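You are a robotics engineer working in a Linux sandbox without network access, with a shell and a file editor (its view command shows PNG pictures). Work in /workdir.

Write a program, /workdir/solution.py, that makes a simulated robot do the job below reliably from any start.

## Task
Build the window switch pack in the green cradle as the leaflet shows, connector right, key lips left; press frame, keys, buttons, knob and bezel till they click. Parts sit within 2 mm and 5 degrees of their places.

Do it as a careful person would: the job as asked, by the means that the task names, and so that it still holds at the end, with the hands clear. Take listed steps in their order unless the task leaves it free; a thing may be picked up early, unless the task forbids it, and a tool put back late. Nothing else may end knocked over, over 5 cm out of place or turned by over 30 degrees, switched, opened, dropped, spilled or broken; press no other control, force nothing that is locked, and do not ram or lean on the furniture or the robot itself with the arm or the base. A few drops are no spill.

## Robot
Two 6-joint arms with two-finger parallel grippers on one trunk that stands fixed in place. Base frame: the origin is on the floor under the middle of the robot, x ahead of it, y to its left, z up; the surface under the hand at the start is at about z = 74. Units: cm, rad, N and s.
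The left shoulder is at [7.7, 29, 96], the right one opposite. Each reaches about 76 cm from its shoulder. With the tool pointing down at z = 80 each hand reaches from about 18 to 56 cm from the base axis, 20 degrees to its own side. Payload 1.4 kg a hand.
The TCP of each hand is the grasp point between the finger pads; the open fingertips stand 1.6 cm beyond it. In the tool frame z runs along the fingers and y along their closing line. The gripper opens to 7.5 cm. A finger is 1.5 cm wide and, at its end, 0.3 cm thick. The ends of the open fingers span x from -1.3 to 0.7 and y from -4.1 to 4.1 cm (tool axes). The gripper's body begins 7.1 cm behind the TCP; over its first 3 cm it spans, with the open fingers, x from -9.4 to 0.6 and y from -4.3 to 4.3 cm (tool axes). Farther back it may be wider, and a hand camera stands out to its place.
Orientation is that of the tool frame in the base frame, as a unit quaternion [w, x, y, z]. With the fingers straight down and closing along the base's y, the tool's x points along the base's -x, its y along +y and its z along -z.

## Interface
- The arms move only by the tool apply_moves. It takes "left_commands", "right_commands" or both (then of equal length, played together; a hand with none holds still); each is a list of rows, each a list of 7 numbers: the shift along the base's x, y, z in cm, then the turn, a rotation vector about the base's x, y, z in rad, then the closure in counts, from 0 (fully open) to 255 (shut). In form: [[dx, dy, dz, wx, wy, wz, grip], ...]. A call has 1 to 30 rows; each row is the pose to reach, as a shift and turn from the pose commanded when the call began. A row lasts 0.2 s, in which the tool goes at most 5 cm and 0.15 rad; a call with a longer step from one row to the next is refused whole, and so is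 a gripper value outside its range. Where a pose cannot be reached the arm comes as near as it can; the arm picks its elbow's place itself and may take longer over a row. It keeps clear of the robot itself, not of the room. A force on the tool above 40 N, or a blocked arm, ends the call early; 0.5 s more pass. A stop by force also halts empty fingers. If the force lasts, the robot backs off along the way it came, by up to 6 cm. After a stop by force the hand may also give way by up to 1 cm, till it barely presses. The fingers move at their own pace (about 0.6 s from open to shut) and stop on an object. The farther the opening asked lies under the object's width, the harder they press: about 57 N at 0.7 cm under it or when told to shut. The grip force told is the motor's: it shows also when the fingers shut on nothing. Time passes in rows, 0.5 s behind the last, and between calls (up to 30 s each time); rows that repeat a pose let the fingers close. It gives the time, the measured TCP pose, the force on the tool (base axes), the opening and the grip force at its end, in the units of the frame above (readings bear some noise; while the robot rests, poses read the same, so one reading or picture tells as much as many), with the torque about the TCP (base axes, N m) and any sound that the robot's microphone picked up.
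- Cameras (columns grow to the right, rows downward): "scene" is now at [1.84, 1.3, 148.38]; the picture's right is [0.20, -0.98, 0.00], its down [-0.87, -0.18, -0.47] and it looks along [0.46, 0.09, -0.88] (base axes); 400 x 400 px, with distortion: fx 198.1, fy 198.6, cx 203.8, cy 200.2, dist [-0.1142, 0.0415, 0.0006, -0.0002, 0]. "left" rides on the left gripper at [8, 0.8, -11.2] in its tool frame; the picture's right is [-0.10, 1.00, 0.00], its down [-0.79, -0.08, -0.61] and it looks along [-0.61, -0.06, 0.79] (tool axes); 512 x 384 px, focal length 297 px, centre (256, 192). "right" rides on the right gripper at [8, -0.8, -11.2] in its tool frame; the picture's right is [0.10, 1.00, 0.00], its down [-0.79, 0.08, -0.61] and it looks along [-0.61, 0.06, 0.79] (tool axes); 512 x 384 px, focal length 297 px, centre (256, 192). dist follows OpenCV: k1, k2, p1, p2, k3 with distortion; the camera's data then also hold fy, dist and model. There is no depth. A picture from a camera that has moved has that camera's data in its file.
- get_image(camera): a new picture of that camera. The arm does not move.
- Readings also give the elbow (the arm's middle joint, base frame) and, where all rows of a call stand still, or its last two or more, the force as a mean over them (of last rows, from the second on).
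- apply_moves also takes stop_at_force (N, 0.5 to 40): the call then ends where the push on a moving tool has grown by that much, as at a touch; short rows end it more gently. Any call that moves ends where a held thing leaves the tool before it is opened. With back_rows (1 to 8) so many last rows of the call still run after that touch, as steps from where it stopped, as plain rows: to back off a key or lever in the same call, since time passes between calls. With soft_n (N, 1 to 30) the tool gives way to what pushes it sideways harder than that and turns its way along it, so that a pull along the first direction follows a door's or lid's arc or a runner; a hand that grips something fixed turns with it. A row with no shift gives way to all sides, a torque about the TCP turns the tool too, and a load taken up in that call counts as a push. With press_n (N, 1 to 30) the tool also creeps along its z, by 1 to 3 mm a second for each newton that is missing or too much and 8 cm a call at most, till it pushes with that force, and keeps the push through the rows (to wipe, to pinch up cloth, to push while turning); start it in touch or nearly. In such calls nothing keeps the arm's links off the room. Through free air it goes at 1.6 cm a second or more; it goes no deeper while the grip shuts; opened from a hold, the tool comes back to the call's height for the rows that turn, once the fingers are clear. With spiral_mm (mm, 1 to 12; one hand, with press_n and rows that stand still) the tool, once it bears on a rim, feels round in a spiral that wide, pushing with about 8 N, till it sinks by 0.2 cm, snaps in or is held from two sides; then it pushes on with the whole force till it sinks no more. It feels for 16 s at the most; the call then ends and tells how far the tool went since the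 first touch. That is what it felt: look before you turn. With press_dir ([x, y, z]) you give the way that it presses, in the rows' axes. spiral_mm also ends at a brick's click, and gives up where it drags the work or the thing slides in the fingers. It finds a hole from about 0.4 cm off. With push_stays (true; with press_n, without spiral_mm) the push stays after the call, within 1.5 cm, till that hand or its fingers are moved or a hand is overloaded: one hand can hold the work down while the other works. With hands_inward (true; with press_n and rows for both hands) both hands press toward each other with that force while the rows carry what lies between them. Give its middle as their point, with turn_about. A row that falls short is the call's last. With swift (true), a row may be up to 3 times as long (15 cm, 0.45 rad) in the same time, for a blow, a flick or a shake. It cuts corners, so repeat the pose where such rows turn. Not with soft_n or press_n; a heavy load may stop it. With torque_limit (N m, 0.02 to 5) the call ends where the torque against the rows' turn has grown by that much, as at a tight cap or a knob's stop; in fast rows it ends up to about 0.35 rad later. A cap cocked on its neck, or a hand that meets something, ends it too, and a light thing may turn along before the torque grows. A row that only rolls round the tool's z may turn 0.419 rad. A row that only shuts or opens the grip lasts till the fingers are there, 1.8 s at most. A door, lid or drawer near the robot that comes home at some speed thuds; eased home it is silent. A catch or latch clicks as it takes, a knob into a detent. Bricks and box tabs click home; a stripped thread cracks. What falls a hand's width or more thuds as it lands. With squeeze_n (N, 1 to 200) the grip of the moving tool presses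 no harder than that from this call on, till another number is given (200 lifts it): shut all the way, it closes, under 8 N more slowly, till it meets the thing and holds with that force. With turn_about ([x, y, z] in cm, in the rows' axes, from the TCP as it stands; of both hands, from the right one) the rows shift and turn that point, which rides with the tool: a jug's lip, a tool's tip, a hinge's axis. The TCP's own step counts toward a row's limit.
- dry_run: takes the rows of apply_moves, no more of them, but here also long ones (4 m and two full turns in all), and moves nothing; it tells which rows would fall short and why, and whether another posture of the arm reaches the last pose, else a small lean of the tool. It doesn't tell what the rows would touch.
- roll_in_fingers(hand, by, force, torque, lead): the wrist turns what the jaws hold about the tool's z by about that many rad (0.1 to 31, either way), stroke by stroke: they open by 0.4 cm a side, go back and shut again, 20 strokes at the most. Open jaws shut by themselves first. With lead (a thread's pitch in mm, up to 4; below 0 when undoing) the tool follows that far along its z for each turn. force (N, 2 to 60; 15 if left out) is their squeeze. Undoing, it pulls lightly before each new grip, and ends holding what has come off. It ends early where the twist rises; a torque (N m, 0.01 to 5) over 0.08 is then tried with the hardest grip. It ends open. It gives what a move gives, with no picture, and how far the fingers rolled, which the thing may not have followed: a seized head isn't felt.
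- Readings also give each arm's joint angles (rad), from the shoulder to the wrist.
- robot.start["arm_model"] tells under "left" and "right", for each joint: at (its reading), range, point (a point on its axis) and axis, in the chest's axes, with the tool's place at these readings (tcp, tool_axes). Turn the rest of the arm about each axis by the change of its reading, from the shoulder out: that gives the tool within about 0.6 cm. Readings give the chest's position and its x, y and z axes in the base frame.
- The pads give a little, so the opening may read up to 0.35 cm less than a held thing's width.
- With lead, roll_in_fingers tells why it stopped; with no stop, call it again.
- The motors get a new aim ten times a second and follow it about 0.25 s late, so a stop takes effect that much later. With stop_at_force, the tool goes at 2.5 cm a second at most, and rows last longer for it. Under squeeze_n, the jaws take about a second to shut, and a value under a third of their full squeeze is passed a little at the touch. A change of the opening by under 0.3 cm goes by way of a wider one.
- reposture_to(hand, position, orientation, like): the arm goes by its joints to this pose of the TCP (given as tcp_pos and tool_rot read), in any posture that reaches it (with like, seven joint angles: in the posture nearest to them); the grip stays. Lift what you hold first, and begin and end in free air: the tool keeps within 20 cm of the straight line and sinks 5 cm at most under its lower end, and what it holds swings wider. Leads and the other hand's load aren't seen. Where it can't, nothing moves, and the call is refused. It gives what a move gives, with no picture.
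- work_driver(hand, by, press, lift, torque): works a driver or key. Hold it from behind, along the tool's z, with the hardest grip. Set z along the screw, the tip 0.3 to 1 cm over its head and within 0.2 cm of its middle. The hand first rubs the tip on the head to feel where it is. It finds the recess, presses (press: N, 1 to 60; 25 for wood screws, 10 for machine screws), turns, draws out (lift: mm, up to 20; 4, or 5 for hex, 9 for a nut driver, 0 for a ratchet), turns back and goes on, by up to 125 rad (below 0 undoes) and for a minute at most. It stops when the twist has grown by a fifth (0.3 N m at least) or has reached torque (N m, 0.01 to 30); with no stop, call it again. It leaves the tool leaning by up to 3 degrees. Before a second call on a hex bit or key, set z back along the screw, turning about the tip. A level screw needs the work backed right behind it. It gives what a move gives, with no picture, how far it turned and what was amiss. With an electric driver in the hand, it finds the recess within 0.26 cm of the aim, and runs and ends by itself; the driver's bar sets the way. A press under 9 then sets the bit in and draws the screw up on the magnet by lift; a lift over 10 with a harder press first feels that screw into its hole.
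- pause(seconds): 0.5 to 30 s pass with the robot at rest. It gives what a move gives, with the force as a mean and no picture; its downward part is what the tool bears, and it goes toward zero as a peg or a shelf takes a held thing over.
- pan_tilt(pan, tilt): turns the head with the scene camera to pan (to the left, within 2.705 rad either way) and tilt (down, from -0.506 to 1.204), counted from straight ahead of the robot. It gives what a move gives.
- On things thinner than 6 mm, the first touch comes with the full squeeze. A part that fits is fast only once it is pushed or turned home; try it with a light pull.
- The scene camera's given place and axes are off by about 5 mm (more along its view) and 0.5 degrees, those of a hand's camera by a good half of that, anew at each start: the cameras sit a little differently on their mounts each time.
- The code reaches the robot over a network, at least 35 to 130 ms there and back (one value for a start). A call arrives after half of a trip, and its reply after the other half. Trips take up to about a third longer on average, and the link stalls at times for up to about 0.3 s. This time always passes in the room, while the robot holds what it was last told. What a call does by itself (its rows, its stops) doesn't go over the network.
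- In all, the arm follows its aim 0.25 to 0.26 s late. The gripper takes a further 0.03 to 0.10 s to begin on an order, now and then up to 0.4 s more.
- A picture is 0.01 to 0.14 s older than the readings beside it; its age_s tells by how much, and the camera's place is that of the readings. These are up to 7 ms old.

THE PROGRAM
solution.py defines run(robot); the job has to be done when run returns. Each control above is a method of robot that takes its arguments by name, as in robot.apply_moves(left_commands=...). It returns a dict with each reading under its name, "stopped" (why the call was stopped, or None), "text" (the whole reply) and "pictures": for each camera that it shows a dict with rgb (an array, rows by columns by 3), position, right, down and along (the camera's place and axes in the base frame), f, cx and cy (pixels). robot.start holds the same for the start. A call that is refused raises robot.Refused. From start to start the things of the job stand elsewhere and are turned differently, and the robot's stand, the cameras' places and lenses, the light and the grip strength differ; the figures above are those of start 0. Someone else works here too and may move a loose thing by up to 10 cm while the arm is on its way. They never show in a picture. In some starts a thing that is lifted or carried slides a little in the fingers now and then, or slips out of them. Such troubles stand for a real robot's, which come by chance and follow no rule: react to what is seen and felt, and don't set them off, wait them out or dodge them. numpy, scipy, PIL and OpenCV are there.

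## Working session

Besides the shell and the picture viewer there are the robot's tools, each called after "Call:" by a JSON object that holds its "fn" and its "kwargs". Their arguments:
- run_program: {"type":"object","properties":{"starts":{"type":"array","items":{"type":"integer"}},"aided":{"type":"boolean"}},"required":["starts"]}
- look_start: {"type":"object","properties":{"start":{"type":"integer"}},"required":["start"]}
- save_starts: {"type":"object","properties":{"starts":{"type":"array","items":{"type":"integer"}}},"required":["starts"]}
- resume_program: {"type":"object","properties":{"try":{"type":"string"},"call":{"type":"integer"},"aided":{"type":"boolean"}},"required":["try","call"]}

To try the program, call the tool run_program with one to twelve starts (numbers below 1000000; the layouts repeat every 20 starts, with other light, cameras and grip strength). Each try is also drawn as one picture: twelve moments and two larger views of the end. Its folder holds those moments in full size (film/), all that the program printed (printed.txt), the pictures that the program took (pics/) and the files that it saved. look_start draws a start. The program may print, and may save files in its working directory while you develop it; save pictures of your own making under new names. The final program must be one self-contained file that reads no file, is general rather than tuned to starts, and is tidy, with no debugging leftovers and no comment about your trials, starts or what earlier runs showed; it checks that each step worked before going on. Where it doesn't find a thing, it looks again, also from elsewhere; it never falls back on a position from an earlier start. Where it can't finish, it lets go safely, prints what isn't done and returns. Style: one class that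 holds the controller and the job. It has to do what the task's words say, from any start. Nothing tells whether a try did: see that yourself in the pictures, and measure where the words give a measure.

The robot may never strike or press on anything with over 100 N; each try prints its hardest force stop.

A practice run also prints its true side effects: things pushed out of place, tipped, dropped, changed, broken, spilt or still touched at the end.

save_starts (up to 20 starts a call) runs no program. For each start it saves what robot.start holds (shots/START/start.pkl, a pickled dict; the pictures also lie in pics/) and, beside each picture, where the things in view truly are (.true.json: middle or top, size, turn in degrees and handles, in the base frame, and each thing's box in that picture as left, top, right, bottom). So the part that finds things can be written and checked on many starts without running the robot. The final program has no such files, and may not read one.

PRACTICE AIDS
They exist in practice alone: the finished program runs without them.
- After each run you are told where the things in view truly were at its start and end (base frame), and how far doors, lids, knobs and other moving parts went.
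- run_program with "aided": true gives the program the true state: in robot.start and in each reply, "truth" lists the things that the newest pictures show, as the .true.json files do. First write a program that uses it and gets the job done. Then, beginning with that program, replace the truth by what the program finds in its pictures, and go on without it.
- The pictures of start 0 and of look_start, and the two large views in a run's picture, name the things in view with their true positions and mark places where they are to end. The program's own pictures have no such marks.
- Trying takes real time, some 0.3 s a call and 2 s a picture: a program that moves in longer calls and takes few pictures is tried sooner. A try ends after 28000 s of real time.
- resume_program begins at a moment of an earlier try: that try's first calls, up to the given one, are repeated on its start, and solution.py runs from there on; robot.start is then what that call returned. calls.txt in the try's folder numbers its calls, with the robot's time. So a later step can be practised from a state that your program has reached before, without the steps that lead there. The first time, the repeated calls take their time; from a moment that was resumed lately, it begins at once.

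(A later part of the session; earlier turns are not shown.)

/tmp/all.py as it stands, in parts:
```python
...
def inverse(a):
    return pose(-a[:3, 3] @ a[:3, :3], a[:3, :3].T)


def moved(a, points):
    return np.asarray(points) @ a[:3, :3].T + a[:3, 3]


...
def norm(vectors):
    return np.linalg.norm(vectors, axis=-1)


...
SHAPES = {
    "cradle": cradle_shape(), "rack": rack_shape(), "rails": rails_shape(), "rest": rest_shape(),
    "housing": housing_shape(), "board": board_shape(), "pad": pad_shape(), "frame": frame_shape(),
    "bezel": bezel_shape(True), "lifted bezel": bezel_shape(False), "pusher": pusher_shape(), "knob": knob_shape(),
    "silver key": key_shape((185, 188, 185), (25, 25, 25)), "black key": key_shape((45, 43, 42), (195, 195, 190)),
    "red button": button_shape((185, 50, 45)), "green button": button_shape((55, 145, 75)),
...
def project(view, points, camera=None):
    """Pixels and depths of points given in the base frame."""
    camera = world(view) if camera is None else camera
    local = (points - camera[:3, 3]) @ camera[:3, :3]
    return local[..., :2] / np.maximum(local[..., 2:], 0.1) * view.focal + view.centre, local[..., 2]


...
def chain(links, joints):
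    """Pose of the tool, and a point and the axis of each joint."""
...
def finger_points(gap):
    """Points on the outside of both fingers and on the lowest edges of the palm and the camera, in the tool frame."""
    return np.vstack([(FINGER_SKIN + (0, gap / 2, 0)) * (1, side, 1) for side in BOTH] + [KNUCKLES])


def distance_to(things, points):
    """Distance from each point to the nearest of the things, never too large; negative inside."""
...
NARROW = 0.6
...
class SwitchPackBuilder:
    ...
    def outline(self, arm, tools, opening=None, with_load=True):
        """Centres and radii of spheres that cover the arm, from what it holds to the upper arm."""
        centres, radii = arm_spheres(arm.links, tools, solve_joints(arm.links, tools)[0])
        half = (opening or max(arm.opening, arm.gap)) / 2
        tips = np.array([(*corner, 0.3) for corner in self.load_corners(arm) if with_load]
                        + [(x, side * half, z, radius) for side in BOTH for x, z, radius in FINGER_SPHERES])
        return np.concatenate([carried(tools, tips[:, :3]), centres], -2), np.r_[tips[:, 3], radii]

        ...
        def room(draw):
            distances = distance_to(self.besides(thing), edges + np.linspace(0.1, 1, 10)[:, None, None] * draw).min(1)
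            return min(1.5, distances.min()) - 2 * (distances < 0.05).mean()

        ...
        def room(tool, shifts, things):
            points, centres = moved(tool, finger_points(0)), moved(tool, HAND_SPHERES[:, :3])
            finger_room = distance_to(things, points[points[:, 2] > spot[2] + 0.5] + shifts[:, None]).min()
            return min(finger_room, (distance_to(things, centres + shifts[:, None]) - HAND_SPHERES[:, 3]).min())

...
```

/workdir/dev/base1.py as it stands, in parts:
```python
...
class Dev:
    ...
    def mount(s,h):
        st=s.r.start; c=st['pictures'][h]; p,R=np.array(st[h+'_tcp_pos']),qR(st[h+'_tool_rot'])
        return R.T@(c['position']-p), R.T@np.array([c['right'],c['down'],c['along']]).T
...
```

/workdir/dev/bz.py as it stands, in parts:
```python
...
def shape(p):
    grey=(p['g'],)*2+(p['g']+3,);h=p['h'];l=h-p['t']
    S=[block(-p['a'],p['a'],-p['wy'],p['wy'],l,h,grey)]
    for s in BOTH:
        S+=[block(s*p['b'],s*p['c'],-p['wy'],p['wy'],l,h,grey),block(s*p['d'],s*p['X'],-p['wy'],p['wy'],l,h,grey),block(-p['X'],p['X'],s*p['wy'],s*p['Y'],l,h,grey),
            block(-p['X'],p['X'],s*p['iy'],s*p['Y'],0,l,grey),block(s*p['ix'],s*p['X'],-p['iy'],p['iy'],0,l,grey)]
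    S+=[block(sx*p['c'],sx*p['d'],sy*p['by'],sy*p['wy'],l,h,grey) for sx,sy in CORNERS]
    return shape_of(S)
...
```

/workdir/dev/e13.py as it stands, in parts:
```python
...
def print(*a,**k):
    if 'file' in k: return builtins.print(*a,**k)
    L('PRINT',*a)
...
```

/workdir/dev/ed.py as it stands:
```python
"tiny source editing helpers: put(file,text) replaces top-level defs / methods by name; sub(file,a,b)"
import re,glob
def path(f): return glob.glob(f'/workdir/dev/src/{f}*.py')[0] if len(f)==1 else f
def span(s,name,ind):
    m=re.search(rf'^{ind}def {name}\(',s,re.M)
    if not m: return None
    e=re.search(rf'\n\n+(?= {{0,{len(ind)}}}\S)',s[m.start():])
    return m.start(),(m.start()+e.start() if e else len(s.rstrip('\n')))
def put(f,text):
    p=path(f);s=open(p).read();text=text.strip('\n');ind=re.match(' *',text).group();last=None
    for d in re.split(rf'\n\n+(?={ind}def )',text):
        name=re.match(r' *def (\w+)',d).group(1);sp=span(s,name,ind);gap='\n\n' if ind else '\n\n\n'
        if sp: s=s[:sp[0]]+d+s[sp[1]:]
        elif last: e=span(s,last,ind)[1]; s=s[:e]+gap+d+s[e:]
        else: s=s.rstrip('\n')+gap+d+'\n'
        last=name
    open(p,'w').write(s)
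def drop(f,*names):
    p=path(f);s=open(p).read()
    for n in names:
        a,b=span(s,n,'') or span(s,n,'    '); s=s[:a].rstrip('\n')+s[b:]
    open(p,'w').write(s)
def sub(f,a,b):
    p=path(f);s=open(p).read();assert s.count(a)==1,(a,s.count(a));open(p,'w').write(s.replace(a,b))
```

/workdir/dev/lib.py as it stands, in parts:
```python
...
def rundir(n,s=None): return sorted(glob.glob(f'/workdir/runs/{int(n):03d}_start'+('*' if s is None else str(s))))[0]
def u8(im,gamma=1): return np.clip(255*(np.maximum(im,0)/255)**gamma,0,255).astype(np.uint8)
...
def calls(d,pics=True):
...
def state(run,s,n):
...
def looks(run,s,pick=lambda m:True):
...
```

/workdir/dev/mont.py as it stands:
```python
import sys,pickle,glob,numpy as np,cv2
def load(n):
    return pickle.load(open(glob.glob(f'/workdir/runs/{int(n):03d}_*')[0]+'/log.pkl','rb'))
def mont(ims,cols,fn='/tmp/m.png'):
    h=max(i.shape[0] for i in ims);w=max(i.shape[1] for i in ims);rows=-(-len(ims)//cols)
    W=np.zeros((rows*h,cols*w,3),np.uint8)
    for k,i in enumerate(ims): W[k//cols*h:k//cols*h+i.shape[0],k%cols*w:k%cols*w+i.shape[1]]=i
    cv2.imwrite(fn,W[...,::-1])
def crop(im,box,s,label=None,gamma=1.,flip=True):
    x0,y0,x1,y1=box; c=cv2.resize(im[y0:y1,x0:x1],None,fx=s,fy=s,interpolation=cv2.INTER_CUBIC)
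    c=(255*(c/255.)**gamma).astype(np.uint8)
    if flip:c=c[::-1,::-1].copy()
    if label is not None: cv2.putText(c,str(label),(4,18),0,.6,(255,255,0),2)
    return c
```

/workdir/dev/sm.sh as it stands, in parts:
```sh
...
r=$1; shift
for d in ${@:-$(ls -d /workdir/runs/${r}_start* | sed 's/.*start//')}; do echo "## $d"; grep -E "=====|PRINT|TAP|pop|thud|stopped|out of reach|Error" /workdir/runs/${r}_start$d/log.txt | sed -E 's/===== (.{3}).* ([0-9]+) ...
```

```bash
cd /workdir/dev; grep -n '"chest"' -A3 src/b_shapes.py | cut -c1-200; cat > q214.py <<'E'
from lib import *
for n in (128,133,145,150,155):
    b=state(42,214,n);a=b.arms[0];T=chain(a.links,a.joints)[0]
    print(n,'gap',a.gap,T[:3,3],'x',T[:3,0],'z',T[:3,2],'j',a.joints, 'right tcp',b.reply['right_tcp_pos'])
    a.opening=a.gap
    c,r=b.outline(a,T);d=distance_to(b.room[:1],c)-r;k=np.argsort(d)[:3];print('   chest',k,d[k],c[k[0]], 'narrow',(lambda c,r:(distance_to(b.room[:1],c)-r).min())(*b.outline(a,T,NARROW)).round(2),'fingers',distance_to(b.room[:1],moved(T,finger_points(a.gap))).min().round(2),'cam',(norm(c[-4:]-moved(T,a.mount.local[:3,3])).min()-9.5).round(2))
E
python3 q214.py
```

```text
154:    "chest": shape_of([block(-12, 16.5, -42, 42, 79, 85.3, (60, 60, 60), False)]),
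155-}
156-
157-STANDS = ["rack", "rails", "rest"]
128 gap 5.38 [20.78 14.49 81.01] x [-0.58  0.8   0.15] z [-0.09  0.11 -0.99] j [ 0.84  0.33  2.21  0.75  1.58 -0.1 ] right tcp [21.49, -43.16, 100.83]
   chest [4 3 5] [1.3  1.33 1.45] [19.6  11.57 82.6 ] narrow 2.08 fingers 0.61 cam 6.04
133 gap 5.38 [20.74 14.33 79.4 ] x [-0.59  0.8   0.15] z [-0.1   0.11 -0.99] j [ 0.84  0.38  2.23  0.68  1.57 -0.1 ] right tcp [21.45, -43.18, 100.88]
   chest [8 4 3] [1.03 1.28 1.31] [20.04  9.79 87.72] narrow 1.03 fingers 0.6 cam 6.46
145 gap 5.35 [20.71 14.34 77.71] x [-0.59  0.8   0.06] z [-0.05  0.04 -1.  ] j [ 0.83  0.36  2.33  0.52  1.56 -0.11] right tcp [21.51, -43.27, 100.97]
   chest [8 4 5] [0.02 1.19 1.24] [19.63 10.36 86.27] narrow 0.02 fingers 0.4 cam 6.33
150 gap 5.35 [20.67 14.33 81.09] x [-0.59  0.8   0.07] z [-0.06  0.04 -1.  ] j [ 0.83  0.26  2.28  0.67  1.55 -0.11] right tcp [21.53, -43.29, 100.99]
   chest [4 5 3] [1.16 1.23 1.26] [19.46 11.54 82.86] narrow 2.14 fingers 0.39 cam 5.29
155 gap 5.35 [20.75 14.39 81.05] x [-0.59  0.8   0.07] z [-0.06  0.04 -1.  ] j [ 0.82  0.26  2.28  0.67  1.56 -0.11] right tcp [21.52, -43.31, 101.0]
   chest [4 5 3] [1.24 1.31 1.35] [19.54 11.6  82.81] narrow 2.14 fingers 0.47 cam 5.27
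```

```bash
cd /workdir/dev; awk '/look#687/{f=1} /look#737/{f=0} f' ../runs/042_start271/log.txt | grep "settle#" | tr -d '\n' | sed 's/  */ /g'; echo; awk '/TAP 956/{f=1} /TAP 1084/{f=0} f' ../runs/042_start271/log.txt | grep "^TAP\|^press\|PRINT\|heard\|^plan\|^gap" | sed "s/\['left', 'right'\]//" | cut -c1-100; grep -n "PRESS_SPOTS =" -A4 src/*.py | cut -c1-170; grep -n "^STEPS" -B8 -A12 src/*.py | cut -d- -f3- | cut -c1-150; grep -l "pop" ../runs/0*/log.txt; grep -h -o "the arm[s]* would[^;]*" ../runs/0[34]*/log.txt | sort | uniq -c
cat > q.py <<'E'
from lib import *
C=calls(rundir(42,271),False);ims=[]
for c in C:
    if c[0]=='get_image' and c[2]['n'] in (693,694,720,721,729,730):
        (k,p),=c[2]['pictures'].items();im=cv2.imread(p['file'])[0:230,100:412];ims.append(u8(cv2.resize(im,None,fx=1.7,fy=1.7,interpolation=cv2.INTER_CUBIC)[::-1,::-1],.7))
    if c[0]=='get_image' and c[2]['n'] in (687,694,705,715,721,730,776,895,1005):
        print(c[2]['n'],[(x['name'][-5:],x['centre'],x['yaw'],x['tilt']) for x in c[2].get('truth',[]) if 'knob' in x['name'] or 'bezel' in x['name']])
cv2.imwrite('sheet.png',np.vstack([np.hstack(ims[0::2]),np.hstack(ims[1::2])]))
E
python3 q.py
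```

```text
 settle#688 [-1.3 0.9 -1.1] 4 [-0.6 0.5 -0.4] 1.2 settle#694 [ 0.7 -0.1 -1. ] 2.2 settle#694 [ 0.7 -0.1 -1. ] 4 [-1.2 0.7 -2.3] 1.2 settle#700 [-2.2 1.4 -1.9] 3.8 settle#700 [-2.2 1.4 -1.9] 3 [-0.4 0.5 -0.8] 0.9 settle#705 [-1.1 0.5 -0.9] 1.8 settle#705 [-1.1 0.5 -0.9] 2 [-0.7 0.3 -0.7] 0.9 settle#709 [-1. 1.8 -0.7] 3.6 settle#709 [-1. 1.8 -0.7] 4 [-0.5 0.8 -0.4] 1.6 settle#715 [-0.8 1.1 -0.5] 2.4 settle#715 [-0.8 1.1 -0.5] 4 [-1. 0.7 -0.6] 2.1 settle#731 [-0.9 0.9 -0.4] 4 [-0.4 1.1 0.2] 2.4
TAP 956  [55.41  5.44 78.13] 12
press 12 961 [-0.3  2.1  2.6]
TAP 962  [53.75  3.71 78.11] 12
press 12 968 [-1.5 -1.7  2.5]
TAP 969  [47.03 13.45 78.74] 12
press 12 974 [-5.  -2.3  0.5]
TAP 975  [45.37 11.72 78.16] 12
press 12 980 [-1.5 -2.5  1.8]
TAP 981  [51.    6.28 78.3 ] 12
press 12 986 [-0.3  0.4  2.1]
TAP 987  [52.67  8.01 78.32] 12
press 12 992 [-0.5  0.7  2.1]
TAP 993  [47.98  9.19 78.31] 12
press 12 998 [-2.3 -3.7  2.1]
TAP 999  [49.65 10.92 78.34] 12
press 12 1004 [-1.7 -0.   2. ]
TAP 1005  [50.33  8.62 76.26] 12
press 12 1013 [-1.5 -1.  12.2]
PRINT Trying again: the bezel is not home.
plan bezel@[0.1 0.1 2. ]0/0 s0.55x219 ('left', 25, 0.8, False)
gap 1021 5.65 5.72 [ 0.2  0.   1.3  0.  -0.2  0. ]
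press 1 1072 [ 0.3  0.7 -0. ]
press 5 1074 [-0.   0.3 -1.1]
press 10 1076 [ 0.1 -0.1 -0.8]
press 16 1078 [-0.2 -0.  -1.5]
press 23 1080 [ 0.2 -0.6 -1.4]
src/b_shapes.py:196:PRESS_SPOTS = {
src/b_shapes.py-197-    "housing": [(x, -0.3, 0.58) for x in (0, -5.5, 5.5)], "board": [(x, 1.0, 0.16) for x in (0, -2.6, 2.6)],
src/b_shapes.py-198-    "pad": [(0, 1.0, 0.22), (-4, -0.3, 0.22), (4, -0.3, 0.22)], "frame": [(x, 0, 0.3) for x in (0, -4.1, 4.1)],
src/b_shapes.py-199-    "bezel": [(x, 0, 1.49) for x in (0, -4.3, 4.2)], "pusher": [(0, 0, 2.0)], "key": [(0, 0, 1.74)],
src/b_shapes.py-200-    "button": [(0, 0, 1.47)], "knob": [(0, 0, 2.05)],
}

STANDS = ["rack", "rails", "rest"]
THIN = ["board", "pad", "frame"]
LONG = ["housing", *THIN, "bezel"]

# The leaflet's steps: the part, the part that guides it, its place, how far over that place it first meets something,
# and whether it clicks.
src/b_shapes.py:163:STEPS = [Record(kind=kind, base=base, seat=pose((x, y, z)), entry=entry, clicks=clicks) for kind, base, x, y, z, entry, clicks in 
    ("housing", "cradle", 0, 0, 0.8, 0.6, False),
    ("board", "housing", 0, 0, 1.38, 1.2, False),
    ("pad", "housing", 0, 0, 1.52, 1.05, False),
    ("frame", "housing", 0, 0, 1.96, 0.6, True),
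    *[("pusher", "frame", sx * KEY_COLUMN, sy * ROW, 1.93, 1.1, False) for sx in (-1, 1) for sy in BOTH],
    *[("silver key", "frame", -KEY_COLUMN, sy * ROW, 2.58, 0.55, True) for sy in BOTH],
    *[("black key", "frame", KEY_COLUMN, sy * ROW, 2.58, 0.55, True) for sy in BOTH],
    ("red button", "frame", -BUTTON_COLUMN, -ROW, 2.67, 0.65, True),
    ("knob", "frame", -BUTTON_COLUMN, ROW, 2.67, 0.65, True),
    ("green button", "frame", BUTTON_COLUMN, -ROW, 2.67, 0.65, True),
    ("blue button", "frame", BUTTON_COLUMN, ROW, 2.67, 0.65, True),
    ("bezel", "frame", 0, 0, 2.0, 1.5, True),
../runs/015_start4/log.txt
../runs/016_start4/log.txt
../runs/021_start10/log.txt
../runs/021_start12/log.txt
../runs/021_start14/log.txt
../runs/021_start2/log.txt
../runs/021_start3/log.txt
../runs/021_start5/log.txt
../runs/021_start6/log.txt
../runs/021_start7/log.txt
../runs/023_start3/log.txt
../runs/024_start31/log.txt
../runs/025_start2/log.txt
../runs/027_start56/log.txt
../runs/028_start62/log.txt
../runs/029_start69/log.txt
../runs/030_start93/log.txt
../runs/042_start271/log.txt
      9 the arm would meet the robot's body
687 [(' knob', [46.6, 13.0, 77.7], 128.0, 0), ('bezel', [49.8, 8.2, 79.9], 136.0, 0)]
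694 [(' knob', [46.6, 13.0, 77.7], 128.0, 0), ('bezel', [50.1, 7.9, 78.5], 135.0, 0)]
705 [(' knob', [46.6, 13.0, 77.7], 128.0, 0), ('bezel', [50.1, 7.8, 78.5], 135.0, 0)]
715 [(' knob', [46.6, 13.0, 77.7], 128.0, 0), ('bezel', [50.2, 7.8, 78.6], 136.0, 0)]
721 [(' knob', [46.6, 13.0, 77.7], 128.0, 0), ('bezel', [50.2, 7.7, 78.5], 136.0, 0)]
730 [(' knob', [46.6, 13.0, 77.7], 127.0, 0), ('bezel', [50.1, 7.9, 79.6], 136.0, 3)]
776 [(' knob', [46.6, 13.0, 77.7], 126.0, 0), ('bezel', [50.1, 7.9, 79.6], 136.0, 3)]
895 [(' knob', [46.6, 13.0, 77.9], 121.0, 0), ('bezel', [49.9, 8.1, 76.8], 136.0, 0)]
```

View /workdir/dev/sheet.png

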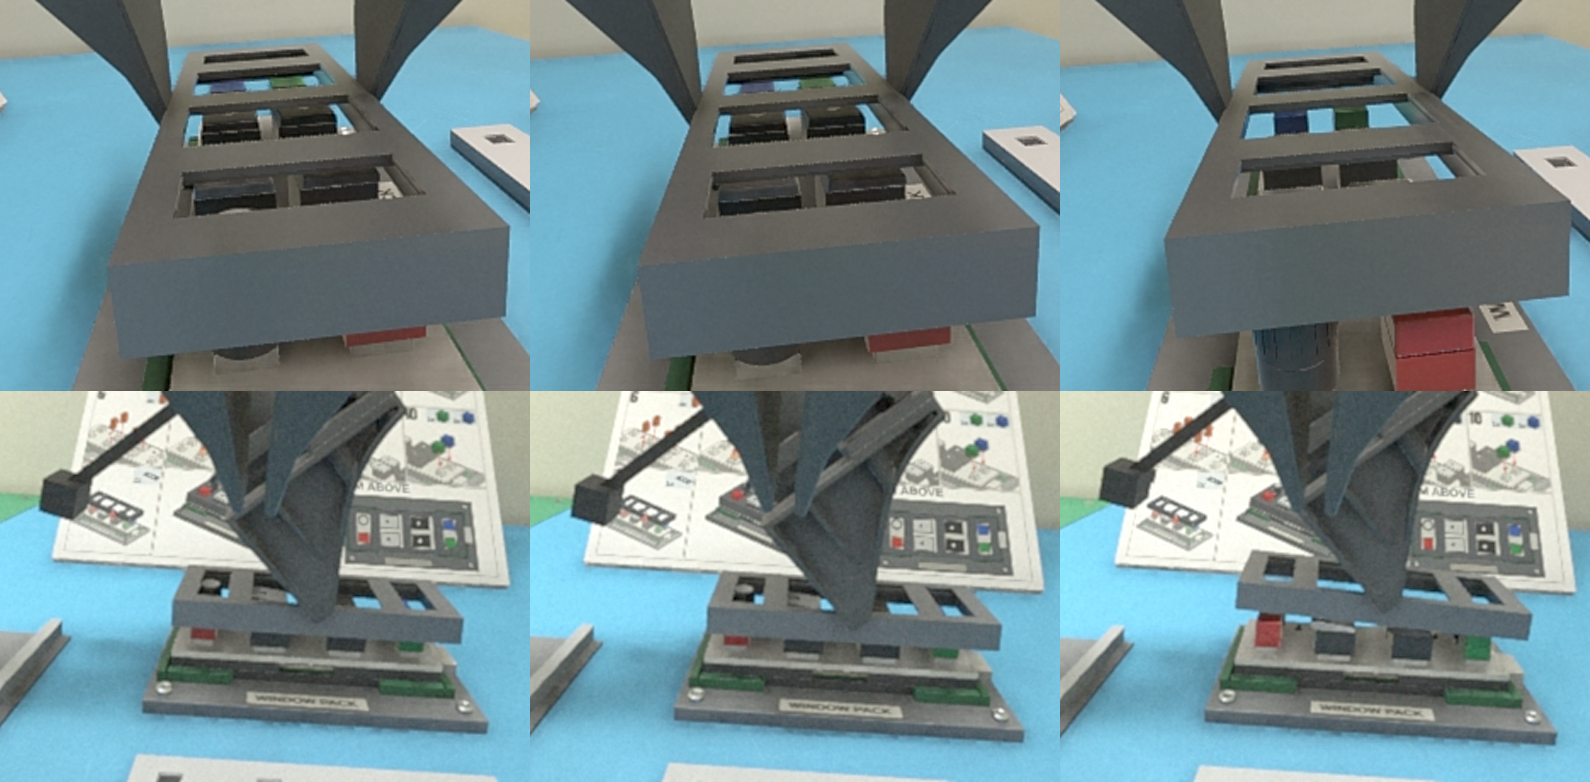

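```bash
cd /workdir/dev; grep -A4 "^TAP.*78.7" ../runs/042_start271/log.txt | grep "^press" | tr '\n' ' '; echo; for r in 027_start56 028_start62 029_start69 030_start93; do echo "## $r"; awk '/pop/{f=1} f' ../runs/$r/log.txt | grep "heard\|^TAP\|=====\|PRINT" | head -14 | sed -E "s/ apply_moves .'heard': //; s/TAP ([0-9]+).*/T/" | cut -c1-40 | tr '\n' ' '; echo; done
cat > q.py <<'E'
from lib import *
for m,V,things,scene in looks(42,271,lambda m:m['n'] in (678,682,687,694,705,721,883,888)):
    t=[t for t in things if t.kind=='bezel'][0];f=[t for t in things if t.kind=='frame'][0]
    tr=[x for v in V for x in (v.truth or []) if 'bezel' in x['name']][0];ft=np.array([49.87,8.09,0])
    R=m['bench'][:3,:3];print(m['n'],'est',((t.local[:3,3]-f.local[:3,3])@R),'true',((np.array(tr['centre'])-ft)@R)[:2],'frame',f.local[:3,3],'cradle',things[0].local[:3,3])
    if m['n']==694:
        t.shape=SHAPES['lifted bezel'];ims=[]
        for v in V:
            im=cv2.resize(u8(v.image,.7),None,fx=3,fy=3,interpolation=cv2.INTER_CUBIC)
            for th,c in ((t,(255,0,0)),(f,(0,255,0)),(things[0],(255,255,0))):
                for p in project(v,moved(th.local,th.shape.mids))[0]: cv2.circle(im,tuple(((p+.5)*3-.5).round().astype(int)),1,c,-1)
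            ims.append(im[0:660,330:1200][::-1,::-1,::-1])
        cv2.imwrite('sheet.png',np.hstack(ims))
E
python3 q.py
```

```text
## 027_start56
   ! 537'pop'} T T T    ! 562'snap'} ===== red button 564 903.0    ! 594'snap'} ===== knob 597 954.6    ! 628'snap'} ===== green button 631 1009.2    ! 680'snap'} ===== blue button 683 1107.5    ! 722'snap'} ===== bezel 725 1167.3 
## 028_start62
   ! 398'pop'} T T T    ! 424'snap'} ===== red button 426 800.1    ! 453'snap'} ===== knob 456 856.1    ! 483'snap'} ===== green button 486 910.0    ! 516'snap'} ===== blue button 519 969.1    ! 542'snap'} ===== bezel 545 1022.5 
## 029_start69
   ! 375'pop'} T    ! 383'snap'} ===== black key 385 725.0    ! 420'snap'} ===== black key 423 801.5    ! 470'snap'} ===== red button 473 875.6    ! 516'snap'} ===== knob 519 944.9    ! 557'snap'} ===== green button 560 1012.8 PRINT Trying again: the green button is  PRINT Trying again: the green button has 
## 030_start93
   ! 604'pop'}    ! 608'pop'} PRINT Trying again: the blue button has     ! 708'snap', 'stops so far': '1, the  T T T T T T T T T    ! 777'snap', 'stops so far': '2, the  
678 est [ 14.2  -16.96  -1.94] true [ 13.98 -17.09] frame [50.38  8.63 75.94] cradle [50.35  8.61 74.75]
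682 est [ 14.2  -16.91  -1.9 ] true [ 13.98 -16.94] frame [50.38  8.63 75.94] cradle [50.35  8.61 74.75]
687 est [-0.39  0.07  3.34] true [-0.13  0.03] frame [50.34  8.49 75.84] cradle [50.35  8.61 74.75]
694 est [0.18 0.09 1.94] true [0.3  0.03] frame [50.43  8.41 75.81] cradle [50.35  8.61 74.75]
705 est [0.01 0.   1.97] true [ 0.37 -0.05] frame [50.56  8.3  75.79] cradle [50.35  8.61 74.75]
721 est [-0.03  0.06  1.98] true [ 0.51 -0.05] frame [50.65  8.15 75.8 ] cradle [50.35  8.61 74.75]
883 est [-0.31  0.25  3.34] true [-0.12  0.31] frame [50.48  8.56 75.81] cradle [50.34  8.61 74.75]
888 est [0.08 0.05 1.91] true [0.3  0.03] frame [50.51  8.45 75.79] cradle [50.34  8.61 74.75]
```

View /workdir/dev/sheet.png

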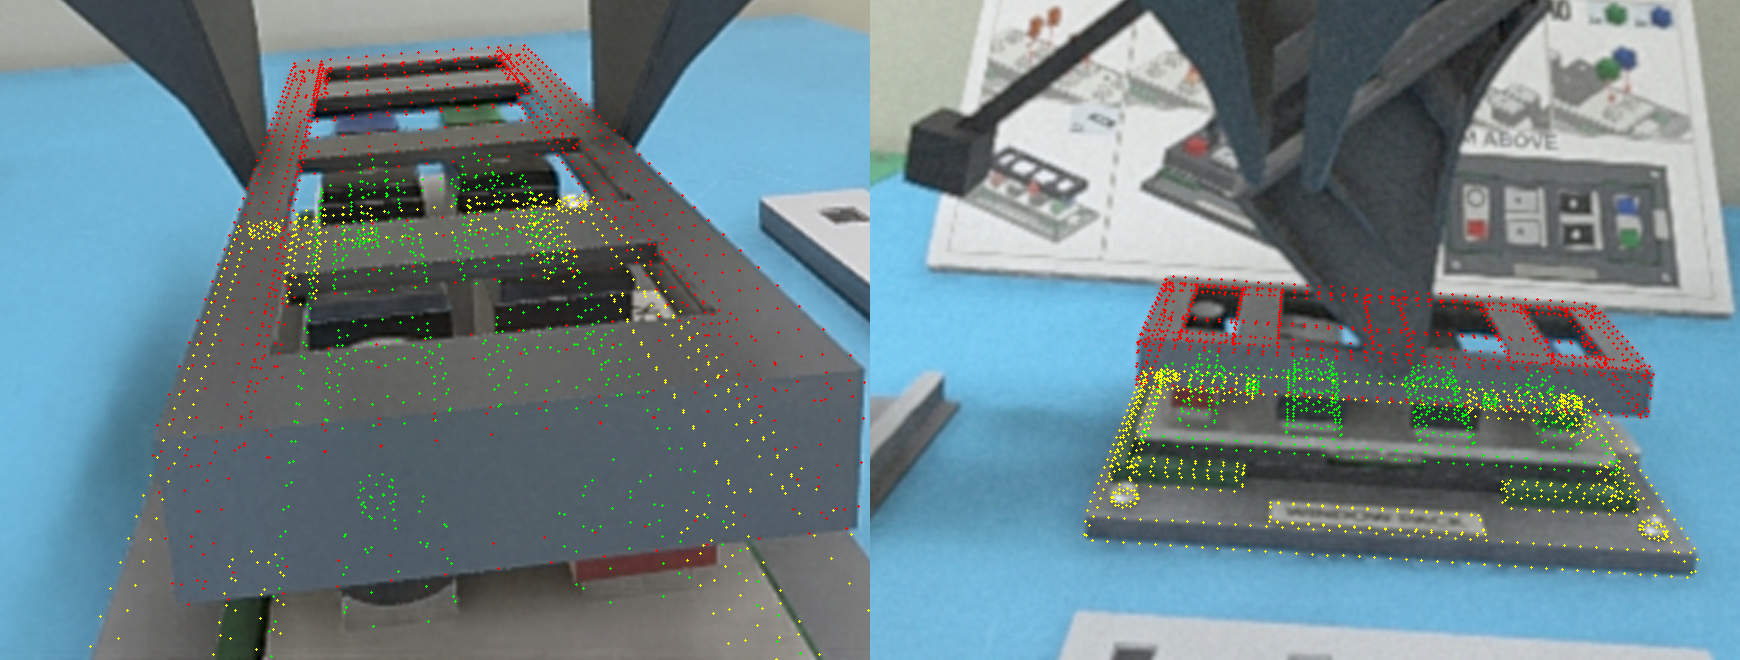

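```bash
cd /workdir/dev; python3 - <<'E'
from ed import *
s=open(path('g')).read()
for n in ('look',):
    a,b=span(s,n,'    ');print(s[a:b])
s=open(path('c')).read()
import re
print(re.findall(r'^def \w+\(.*',s,re.M))
for n in ('refine','fit'):
    sp=span(s,n,'')
    if sp: print(s[sp[0]:sp[1]])
E
grep -n "\.prior" src/*.py | cut -c1-160
cat > q2.py <<'E'
from lib import *
for s in (211,212,213,215,216,217,218,219,231,251,271):
    C=calls(rundir(42,s),False);out={}
    for c in C:
        if c[0]=='mark' and c[1]['tag']=='look' and c[1]['n']<800:
            m=c[1];B={t['kind']:t for t in m['things'] if t['built']}
            if 'frame' in B:
                k=[t['kind'] for t in m['things'] if t['held'] and not t['built'] and t['kind'] not in('cradle',)]
                f=lambda t:((inverse(m['things'][0]['pose'])@t['pose'])[:3,3]*10).round(1)
                out[(k or ['-'])[0]]=(f(B['housing'])[:2],f(B['frame']))
    print(s,*[f"{k[:3]}{v[0]}{v[1]}".replace('  ',' ') for k,v in out.items() if k[:3] in('pus','bla','blu','bez')])
E
python3 q2.py
```

```text
    def look(self, arms, focus=()):
        """Takes a picture with each arm's camera and corrects the hands and the things in view by them.

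        Each thing that was compared gets, as its share, how much of its outline was found.
        """
        views = [self.picture(arm) for arm in arms]
        scene = self.things + [part for arm in self.arms for part in self.hand_nodes(arm)]
        pairs = []
        for arm, view in zip(arms, views):
            self.attach(arm, view)
            view.scene = scene
            pairs += [(view, thing) for thing in self.landmarks(view, focus)]
            self.register(arm, [pair for pair in pairs if pair[0] is view and among(self.bench, lineage(pair[1]))], scene)
        free = [thing for thing in self.things if thing.sigma is not None and any(thing is pair[1] for pair in pairs)]
        for thing in free:
            held = among(thing, [arm.held for arm in self.arms])
            thing.before, thing.prior = thing.local, thing.prior if held else thing.local
            if held or max(thing.sigma[:3]) > 0.12:
                self.relocate(thing, [view for view, other in pairs if other is thing], scene)
        free = [arm.hand for arm in arms] + free
        result = fit(pairs, free, scene, (3, 1.5, 1.5))
        for thing in self.things:
            mine = [k for k, pair in enumerate(pairs) if pair[1] is thing]
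            thing.count, thing.glare = result.count[mine].sum(), 0
            thing.share = result.share[mine] @ result.count[mine] / max(thing.count, 1)
        self.learn(arms, free, result.information)
        return views
['def project(view, points, camera=None):', 'def rays(view, pixels):', 'def on_plane(view, pixels, height):', 'def sample(image, pixels):', 'def cast(view, things, pixels):', 'def probes(view, thing, scene, most=260):', 'def match(probe, reach):', 'def slide(probe, reach):', 'def adjust(measured, free, tolerance):', 'def fit(pairs, free, scene, reaches=(4, 2, 1.5)):']
def fit(pairs, free, scene, reaches=(4, 2, 1.5)):
    """Fits the free nodes to the pictures. pairs lists (view, thing); a reach over 6 pixels is searched as a whole.

    The result tells for each pair the share of its edges that were found, and how many there are in view.
    """
    result = Record(share=np.zeros(len(pairs)), count=np.zeros(len(pairs)), information=np.zeros((6 * len(free),) * 2))
    for reach in reaches:
        found = [probes(view, thing, scene) for view, thing in pairs]
        measured = [(slide if reach > 6 else match)(probe, reach) for probe in found if probe]
        if measured and free:
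            result.information = adjust(measured, free, 50 if reach > 6 else 0.3 + 0.4 * reach)
    for k, probe in enumerate(found):
        if probe:
            pixel, depth = project(probe.view, moved(world(probe.thing), probe.points))
            miss = ((probe.target - pixel) * probe.normal).sum(1) / np.hypot(1, 0.04 * probe.view.focal / depth)
            worth = np.minimum(norm(probe.jump), 90) * np.minimum(norm(probe.along), 5)
            result.share[k] = np.average(np.clip((probe.score - 0.3) / 0.35, 0, 1) * np.exp(-miss ** 4), weights=worth + 1e-6)
            result.count[k] = len(miss)
    return result
src/c_vis.py:166:        drift = np.concatenate([offset(item.prior, item.local) for item in free])
src/g_see.py:85:                          (self.bench.local - self.bench.prior)[:2, 3], offset(self.bench.prior, self.bench.local)[5]]
src/g_see.py:130:        origin, prior, sigma, best = thing.local, thing.prior, thing.sigma, (-1,)
src/g_see.py:138:            thing.local, thing.prior = origin @ change, prior @ change
src/g_see.py:142:            best = (score, thing.local, thing.prior, thing.sigma, thing.glare) if score > best[0] else best
src/g_see.py:146:        _, thing.local, thing.prior, thing.sigma, thing.glare = best
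src/g_see.py:173:            thing.before, thing.prior = thing.local, thing.prior if held else thing.local
src/g_see.py:191:            hand.local, hand.sigma = hand.prior @ pose(turn=(0, 0, roll)), widening * sigma
src/g_see.py:351:            thing.local = thing.prior = twin.local
src/i_job.py:124:        thing.local = thing.prior = pose(shift, rotvec(found[:3, :3]) * (0, 1, 0)) @ pose(-FINGERTIP) @ inverse(plan.grip)
src/i_job.py:351:        thing.prior = thing.local
211 pus[-0.7 0.4][-0.2 0.4 12.3] bla[ 0.2 -0.3][ 0.2 -0.3 12.1] blu[ 0.2 -0.3][ 0.4 -0.5 11.9] bez[-0.1 -0.5][ 0.1 -0.4 12. ]
212 pus[-0.7 0.5][-0.3 0.4 12.2] bla[-0.6 -0.2][-0.4 -0.3 12.1] blu[0. 0.6][ 0.5 0. 11.8] bez[ 0.1 -0. ][ 0.6 -0.3 11.6]
213 pus[0.1 0.7][ 0.4 0.4 12.1] bla[0.4 0.1][ 0.2 -0.2 12. ] blu[0.2 0.1][ 0.3 -0.6 11.8] bez[0.1 0.6][ 1. -0.7 10.6]
215 pus[-0.6 -0.1][-0.  0.1 12.2] bla[ 0.1 -0.1][ 0.3 -0.2 12.1] blu[ 0.3 -0. ][ 0.3 -0.5 12. ] bez[-0.2 0.2][ 0.9 -1.1 11.3]
216 pus[-0.3 -0.4][ 0.3 -0.2 12.2] bla[-0.3 -0.5][-0.1 -0.4 12.2] blu[ 0.1 -0.3][ 0.4 -0.3 12. ] bez[0.1 0.4][ 1.5 -1. 10. ]
217 pus[-0.7 -0. ][-0.4 -0. 12.2] bla[-0.6 -0.3][-0.6 -0.3 12.1] blu[0.1 0.4][ 0.1 -0.2 11.9] bez[0.7 0.5][ 2.4 -0.8 10.4]
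218 pus[-0.9 -0.3][-0.5 -0.3 12.1] bla[-0.6 -0.4][-0.2 -0.4 12.2] blu[ 0.2 -0. ][ 0.5 -0.3 11.8] bez[0.1 0.5][ 1.5 -0.9 10.5]
219 pus[-0.3 -0.2][-0.1 -0.3 12.3] bla[-0.4 -0.3][-0.6 -0.3 12.1] blu[-0.1 -0.4][ 0.2 -0.3 12. ] bez[-0.3 -0.8][ 0.2 -0.4 12.1]
231 pus[0.4 0.2][ 0.3 -0.1 12.1] bla[ 0. -0.1][ 0.2 -0. 12.3] blu[ 0.3 -0.2][ 0.5 -0.7 11.8] bez[ 0.6 -0.9][ 1.5 -1.6 11.5]
251 pus[-0. -0.1][ 0.4 -0.3 12.1] bla[-0.1 0.4][ 0.1 0.2 12. ] blu[0.5 0.4][ 0.6 -0.6 11.6] bez[0.9 0.3][ 1.7 -0.7 10.6]
271 pus[-0.3 0.4][-0.1 0.4 12. ] bla[ 0. -0.3][ 0.3 -0.3 12.2] blu[0.2 0.3][ 0.5 -0.6 11.8] bez[0.2 0.7][ 6.6 -1.1 10.8]
```

```bash
cd /workdir/dev; grep -v "'stops so far': [0-9]*}" ../runs/042_start271/log.txt | grep -A3 -E "^TAP.* \[4[67]\.[0-9]+ +1[23]\.[0-9]+ +78" | sed "s/\['left', 'right'\]//" | cut -c1-62 | paste - - - - - | cut -c1-220; cat > q.py <<'E'
from lib import *
C=calls(rundir(42,271),False);last=None
for c in C:
    if c[0]=='get_image' and c[2]['n']>700:
        k=[(x['centre'][2],x['tilt'],x['foot_top_z']) for x in c[2].get('truth',[]) if 'knob' in x['name']]
        if k and k!=last: print(c[2]['n'],k,end='; ');last=k
E
python3 q.py; grep -h "would meet" ../runs/042_start271/log.txt | cut -c1-250; grep -h "out of reach" ../runs/04*/log.txt | grep -o "(row [0-9]*: [^;]*" | cut -d: -f2 | sort | uniq -c
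```

```text
TAP 969  [47.03 13.45 78.74] 12	 look#971 t=1876.7 cpu=0.4 l[-0.3 -0.7 -0.2  0.1  0.1  0.1] ho	   settle#972 [-0.3 -0.3  0.5] 0.3	press 12 974 [-5.  -2.3  0.5]	--
TAP 1159  [47.01 13.42 78.76] 12	 look#1161 t=2243.6 cpu=0.5 l[-0.3 -0.5 -0.1 -0.1  0.1  0. ] f	   settle#1162 [0.4 0.1 1.5] 0.3	press 12 1164 [-7.  -1.9 -0.3]	--
TAP 1350  [47.02 13.41 78.79] 12	 look#1352 t=2610.2 cpu=0.5 l[-0.4 -0.7  0.  -0.1  0.   0. ] f	   settle#1353 [0.7 0.  1.2] 0.5	press 12 1355 [-5.8 -2.2 -0.5]	--
TAP 1547  [46.98 13.37 78.81] 12	 look#1549 t=2983.5 cpu=0.5 l[-0.4 -0.5  0.2 -0.   0.1  0.1] f	   settle#1550 [-1.2  0.8 -2. ] 1 [ 0.4 -0.1 -1.5] 0.3	press 12 1553 [-3.1 -1.1 -0.2]	--
TAP 1732  [46.99 13.39 78.79] 12	 look#1734 t=3338.7 cpu=0.5 l[-0.5 -0.5  0.  -0.   0.   0.1] f	   settle#1735 [-0.4 -0.1 -0. ] 0.3	press 12 1737 [-6.7 -2.9 -0.7]	--
TAP 1990  [47.02 13.38 78.81] 12	 look#1992 t=3807.6 cpu=0.4 l[-0.3 -0.5  0.1 -0.1  0.1  0.1] f	   settle#1993 [-0.1  0.8 -1.1] 0.6	press 12 1995 [-6.8 -0.4 -0.5]	
704 [(77.7, 0, [76.7, 78.8])]; 782 [(77.9, 7, [76.7, 79.0])]; 788 [(77.9, 7, [76.8, 79.0])]; 794 [(77.9, 7, [76.7, 79.0])]; 800 [(77.9, 7, [76.8, 79.0])]; 807 [(77.9, 6, [76.8, 79.0])]; 821 [(77.9, 0, [76.8, 78.9])]; 1026 [(80.5, 2, [79.5, 81.6])]; 1033 [(79.2, 1, [78.2, 80.3])]; 1041 [(79.6, 1, [78.5, 80.6])]; 1047 [(79.5, 1, [78.5, 80.6])]; 1048 [(79.5, 1, [78.5, 80.5])]; 1053 [(79.4, 1, [78.3, 80.4])]; 1061 [(78.9, 1, [77.9, 80.0])]; 1069 [(79.0, 1, [77.9, 80.0])]; 1083 [(77.9, 0, [76.8, 78.9])]; 1215 [(80.5, 2, [79.5, 81.6])]; 1222 [(79.2, 1, [78.2, 80.3])]; 1230 [(79.6, 0, [78.6, 80.6])]; 1236 [(79.5, 0, [78.5, 80.5])]; 1242 [(79.5, 0, [78.4, 80.5])]; 1248 [(79.4, 0, [78.4, 80.4])]; 1256 [(79.8, 0, [78.8, 80.8])]; 1271 [(77.9, 0, [76.8, 78.9])]; 1408 [(80.5, 2, [79.5,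 81.6])]; 1415 [(79.2, 1, [78.2, 80.2])]; 1423 [(79.5, 0, [78.5, 80.5])]; 1429 [(79.4, 1, [78.4, 80.5])]; 1437 [(79.4, 0, [78.4, 80.5])]; 1445 [(79.3, 1, [78.3, 80.3])]; 1453 [(79.5, 1, [78.5, 80.6])]; 1468 [(77.9, 0, [76.8, 78.9])]; 1604 [(80.6, 2, [79.5, 81.6])]; 1611 [(79.1, 1, [78.0, 80.1])]; 1619 [(79.6, 1, [78.6, 80.6])]; 1625 [(79.6, 1, [78.5, 80.6])]; 1637 [(79.5, 1, [78.5, 80.6])]; 1643 [(79.5, 1, [78.4, 80.5])]; 1658 [(77.9, 0, [76.8, 78.9])]; 1790 [(80.5, 2, [79.4, 81.5])]; 1797 [(79.0, 1, [77.9, 80.0])]; 1805 [(80.7, 1, [79.6, 81.7])]; 1812 [(79.0, 1, [78.0, 80.1])]; 1820 [(78.8, 1, [77.8, 79.9])]; 1828 [(79.1, 1, [78.1, 80.2])]; 1842 [(78.4, 3, [77.4, 79.5])]; 1856 [(80.6, 2, [79.5, 81.6])]; 1863 [(79.2, 1, [78.2, 80.2])]; 1871 [(79.2, 1, [78.1, 80.2])]; 1879 [(78.8, 1, [77.8, 79.9])]; 1887 [(80.0, 2, [78.9, 81.1])]; 1894 [(79.1, 1, [78.1, 80.2])]; 1902 [(79.3, 1, [78.2, 80.3])]; 1916 [(77.9, 0, [76.8, 78.9])];    ! 463 apply_moves {'left hand out of reach, approached as far as the arm can': "row 4 (row 4: the arm would meet the robot's body; short by 0.3 cm and 0.0 rad)"}
      9  the arm would meet the robot's body
```

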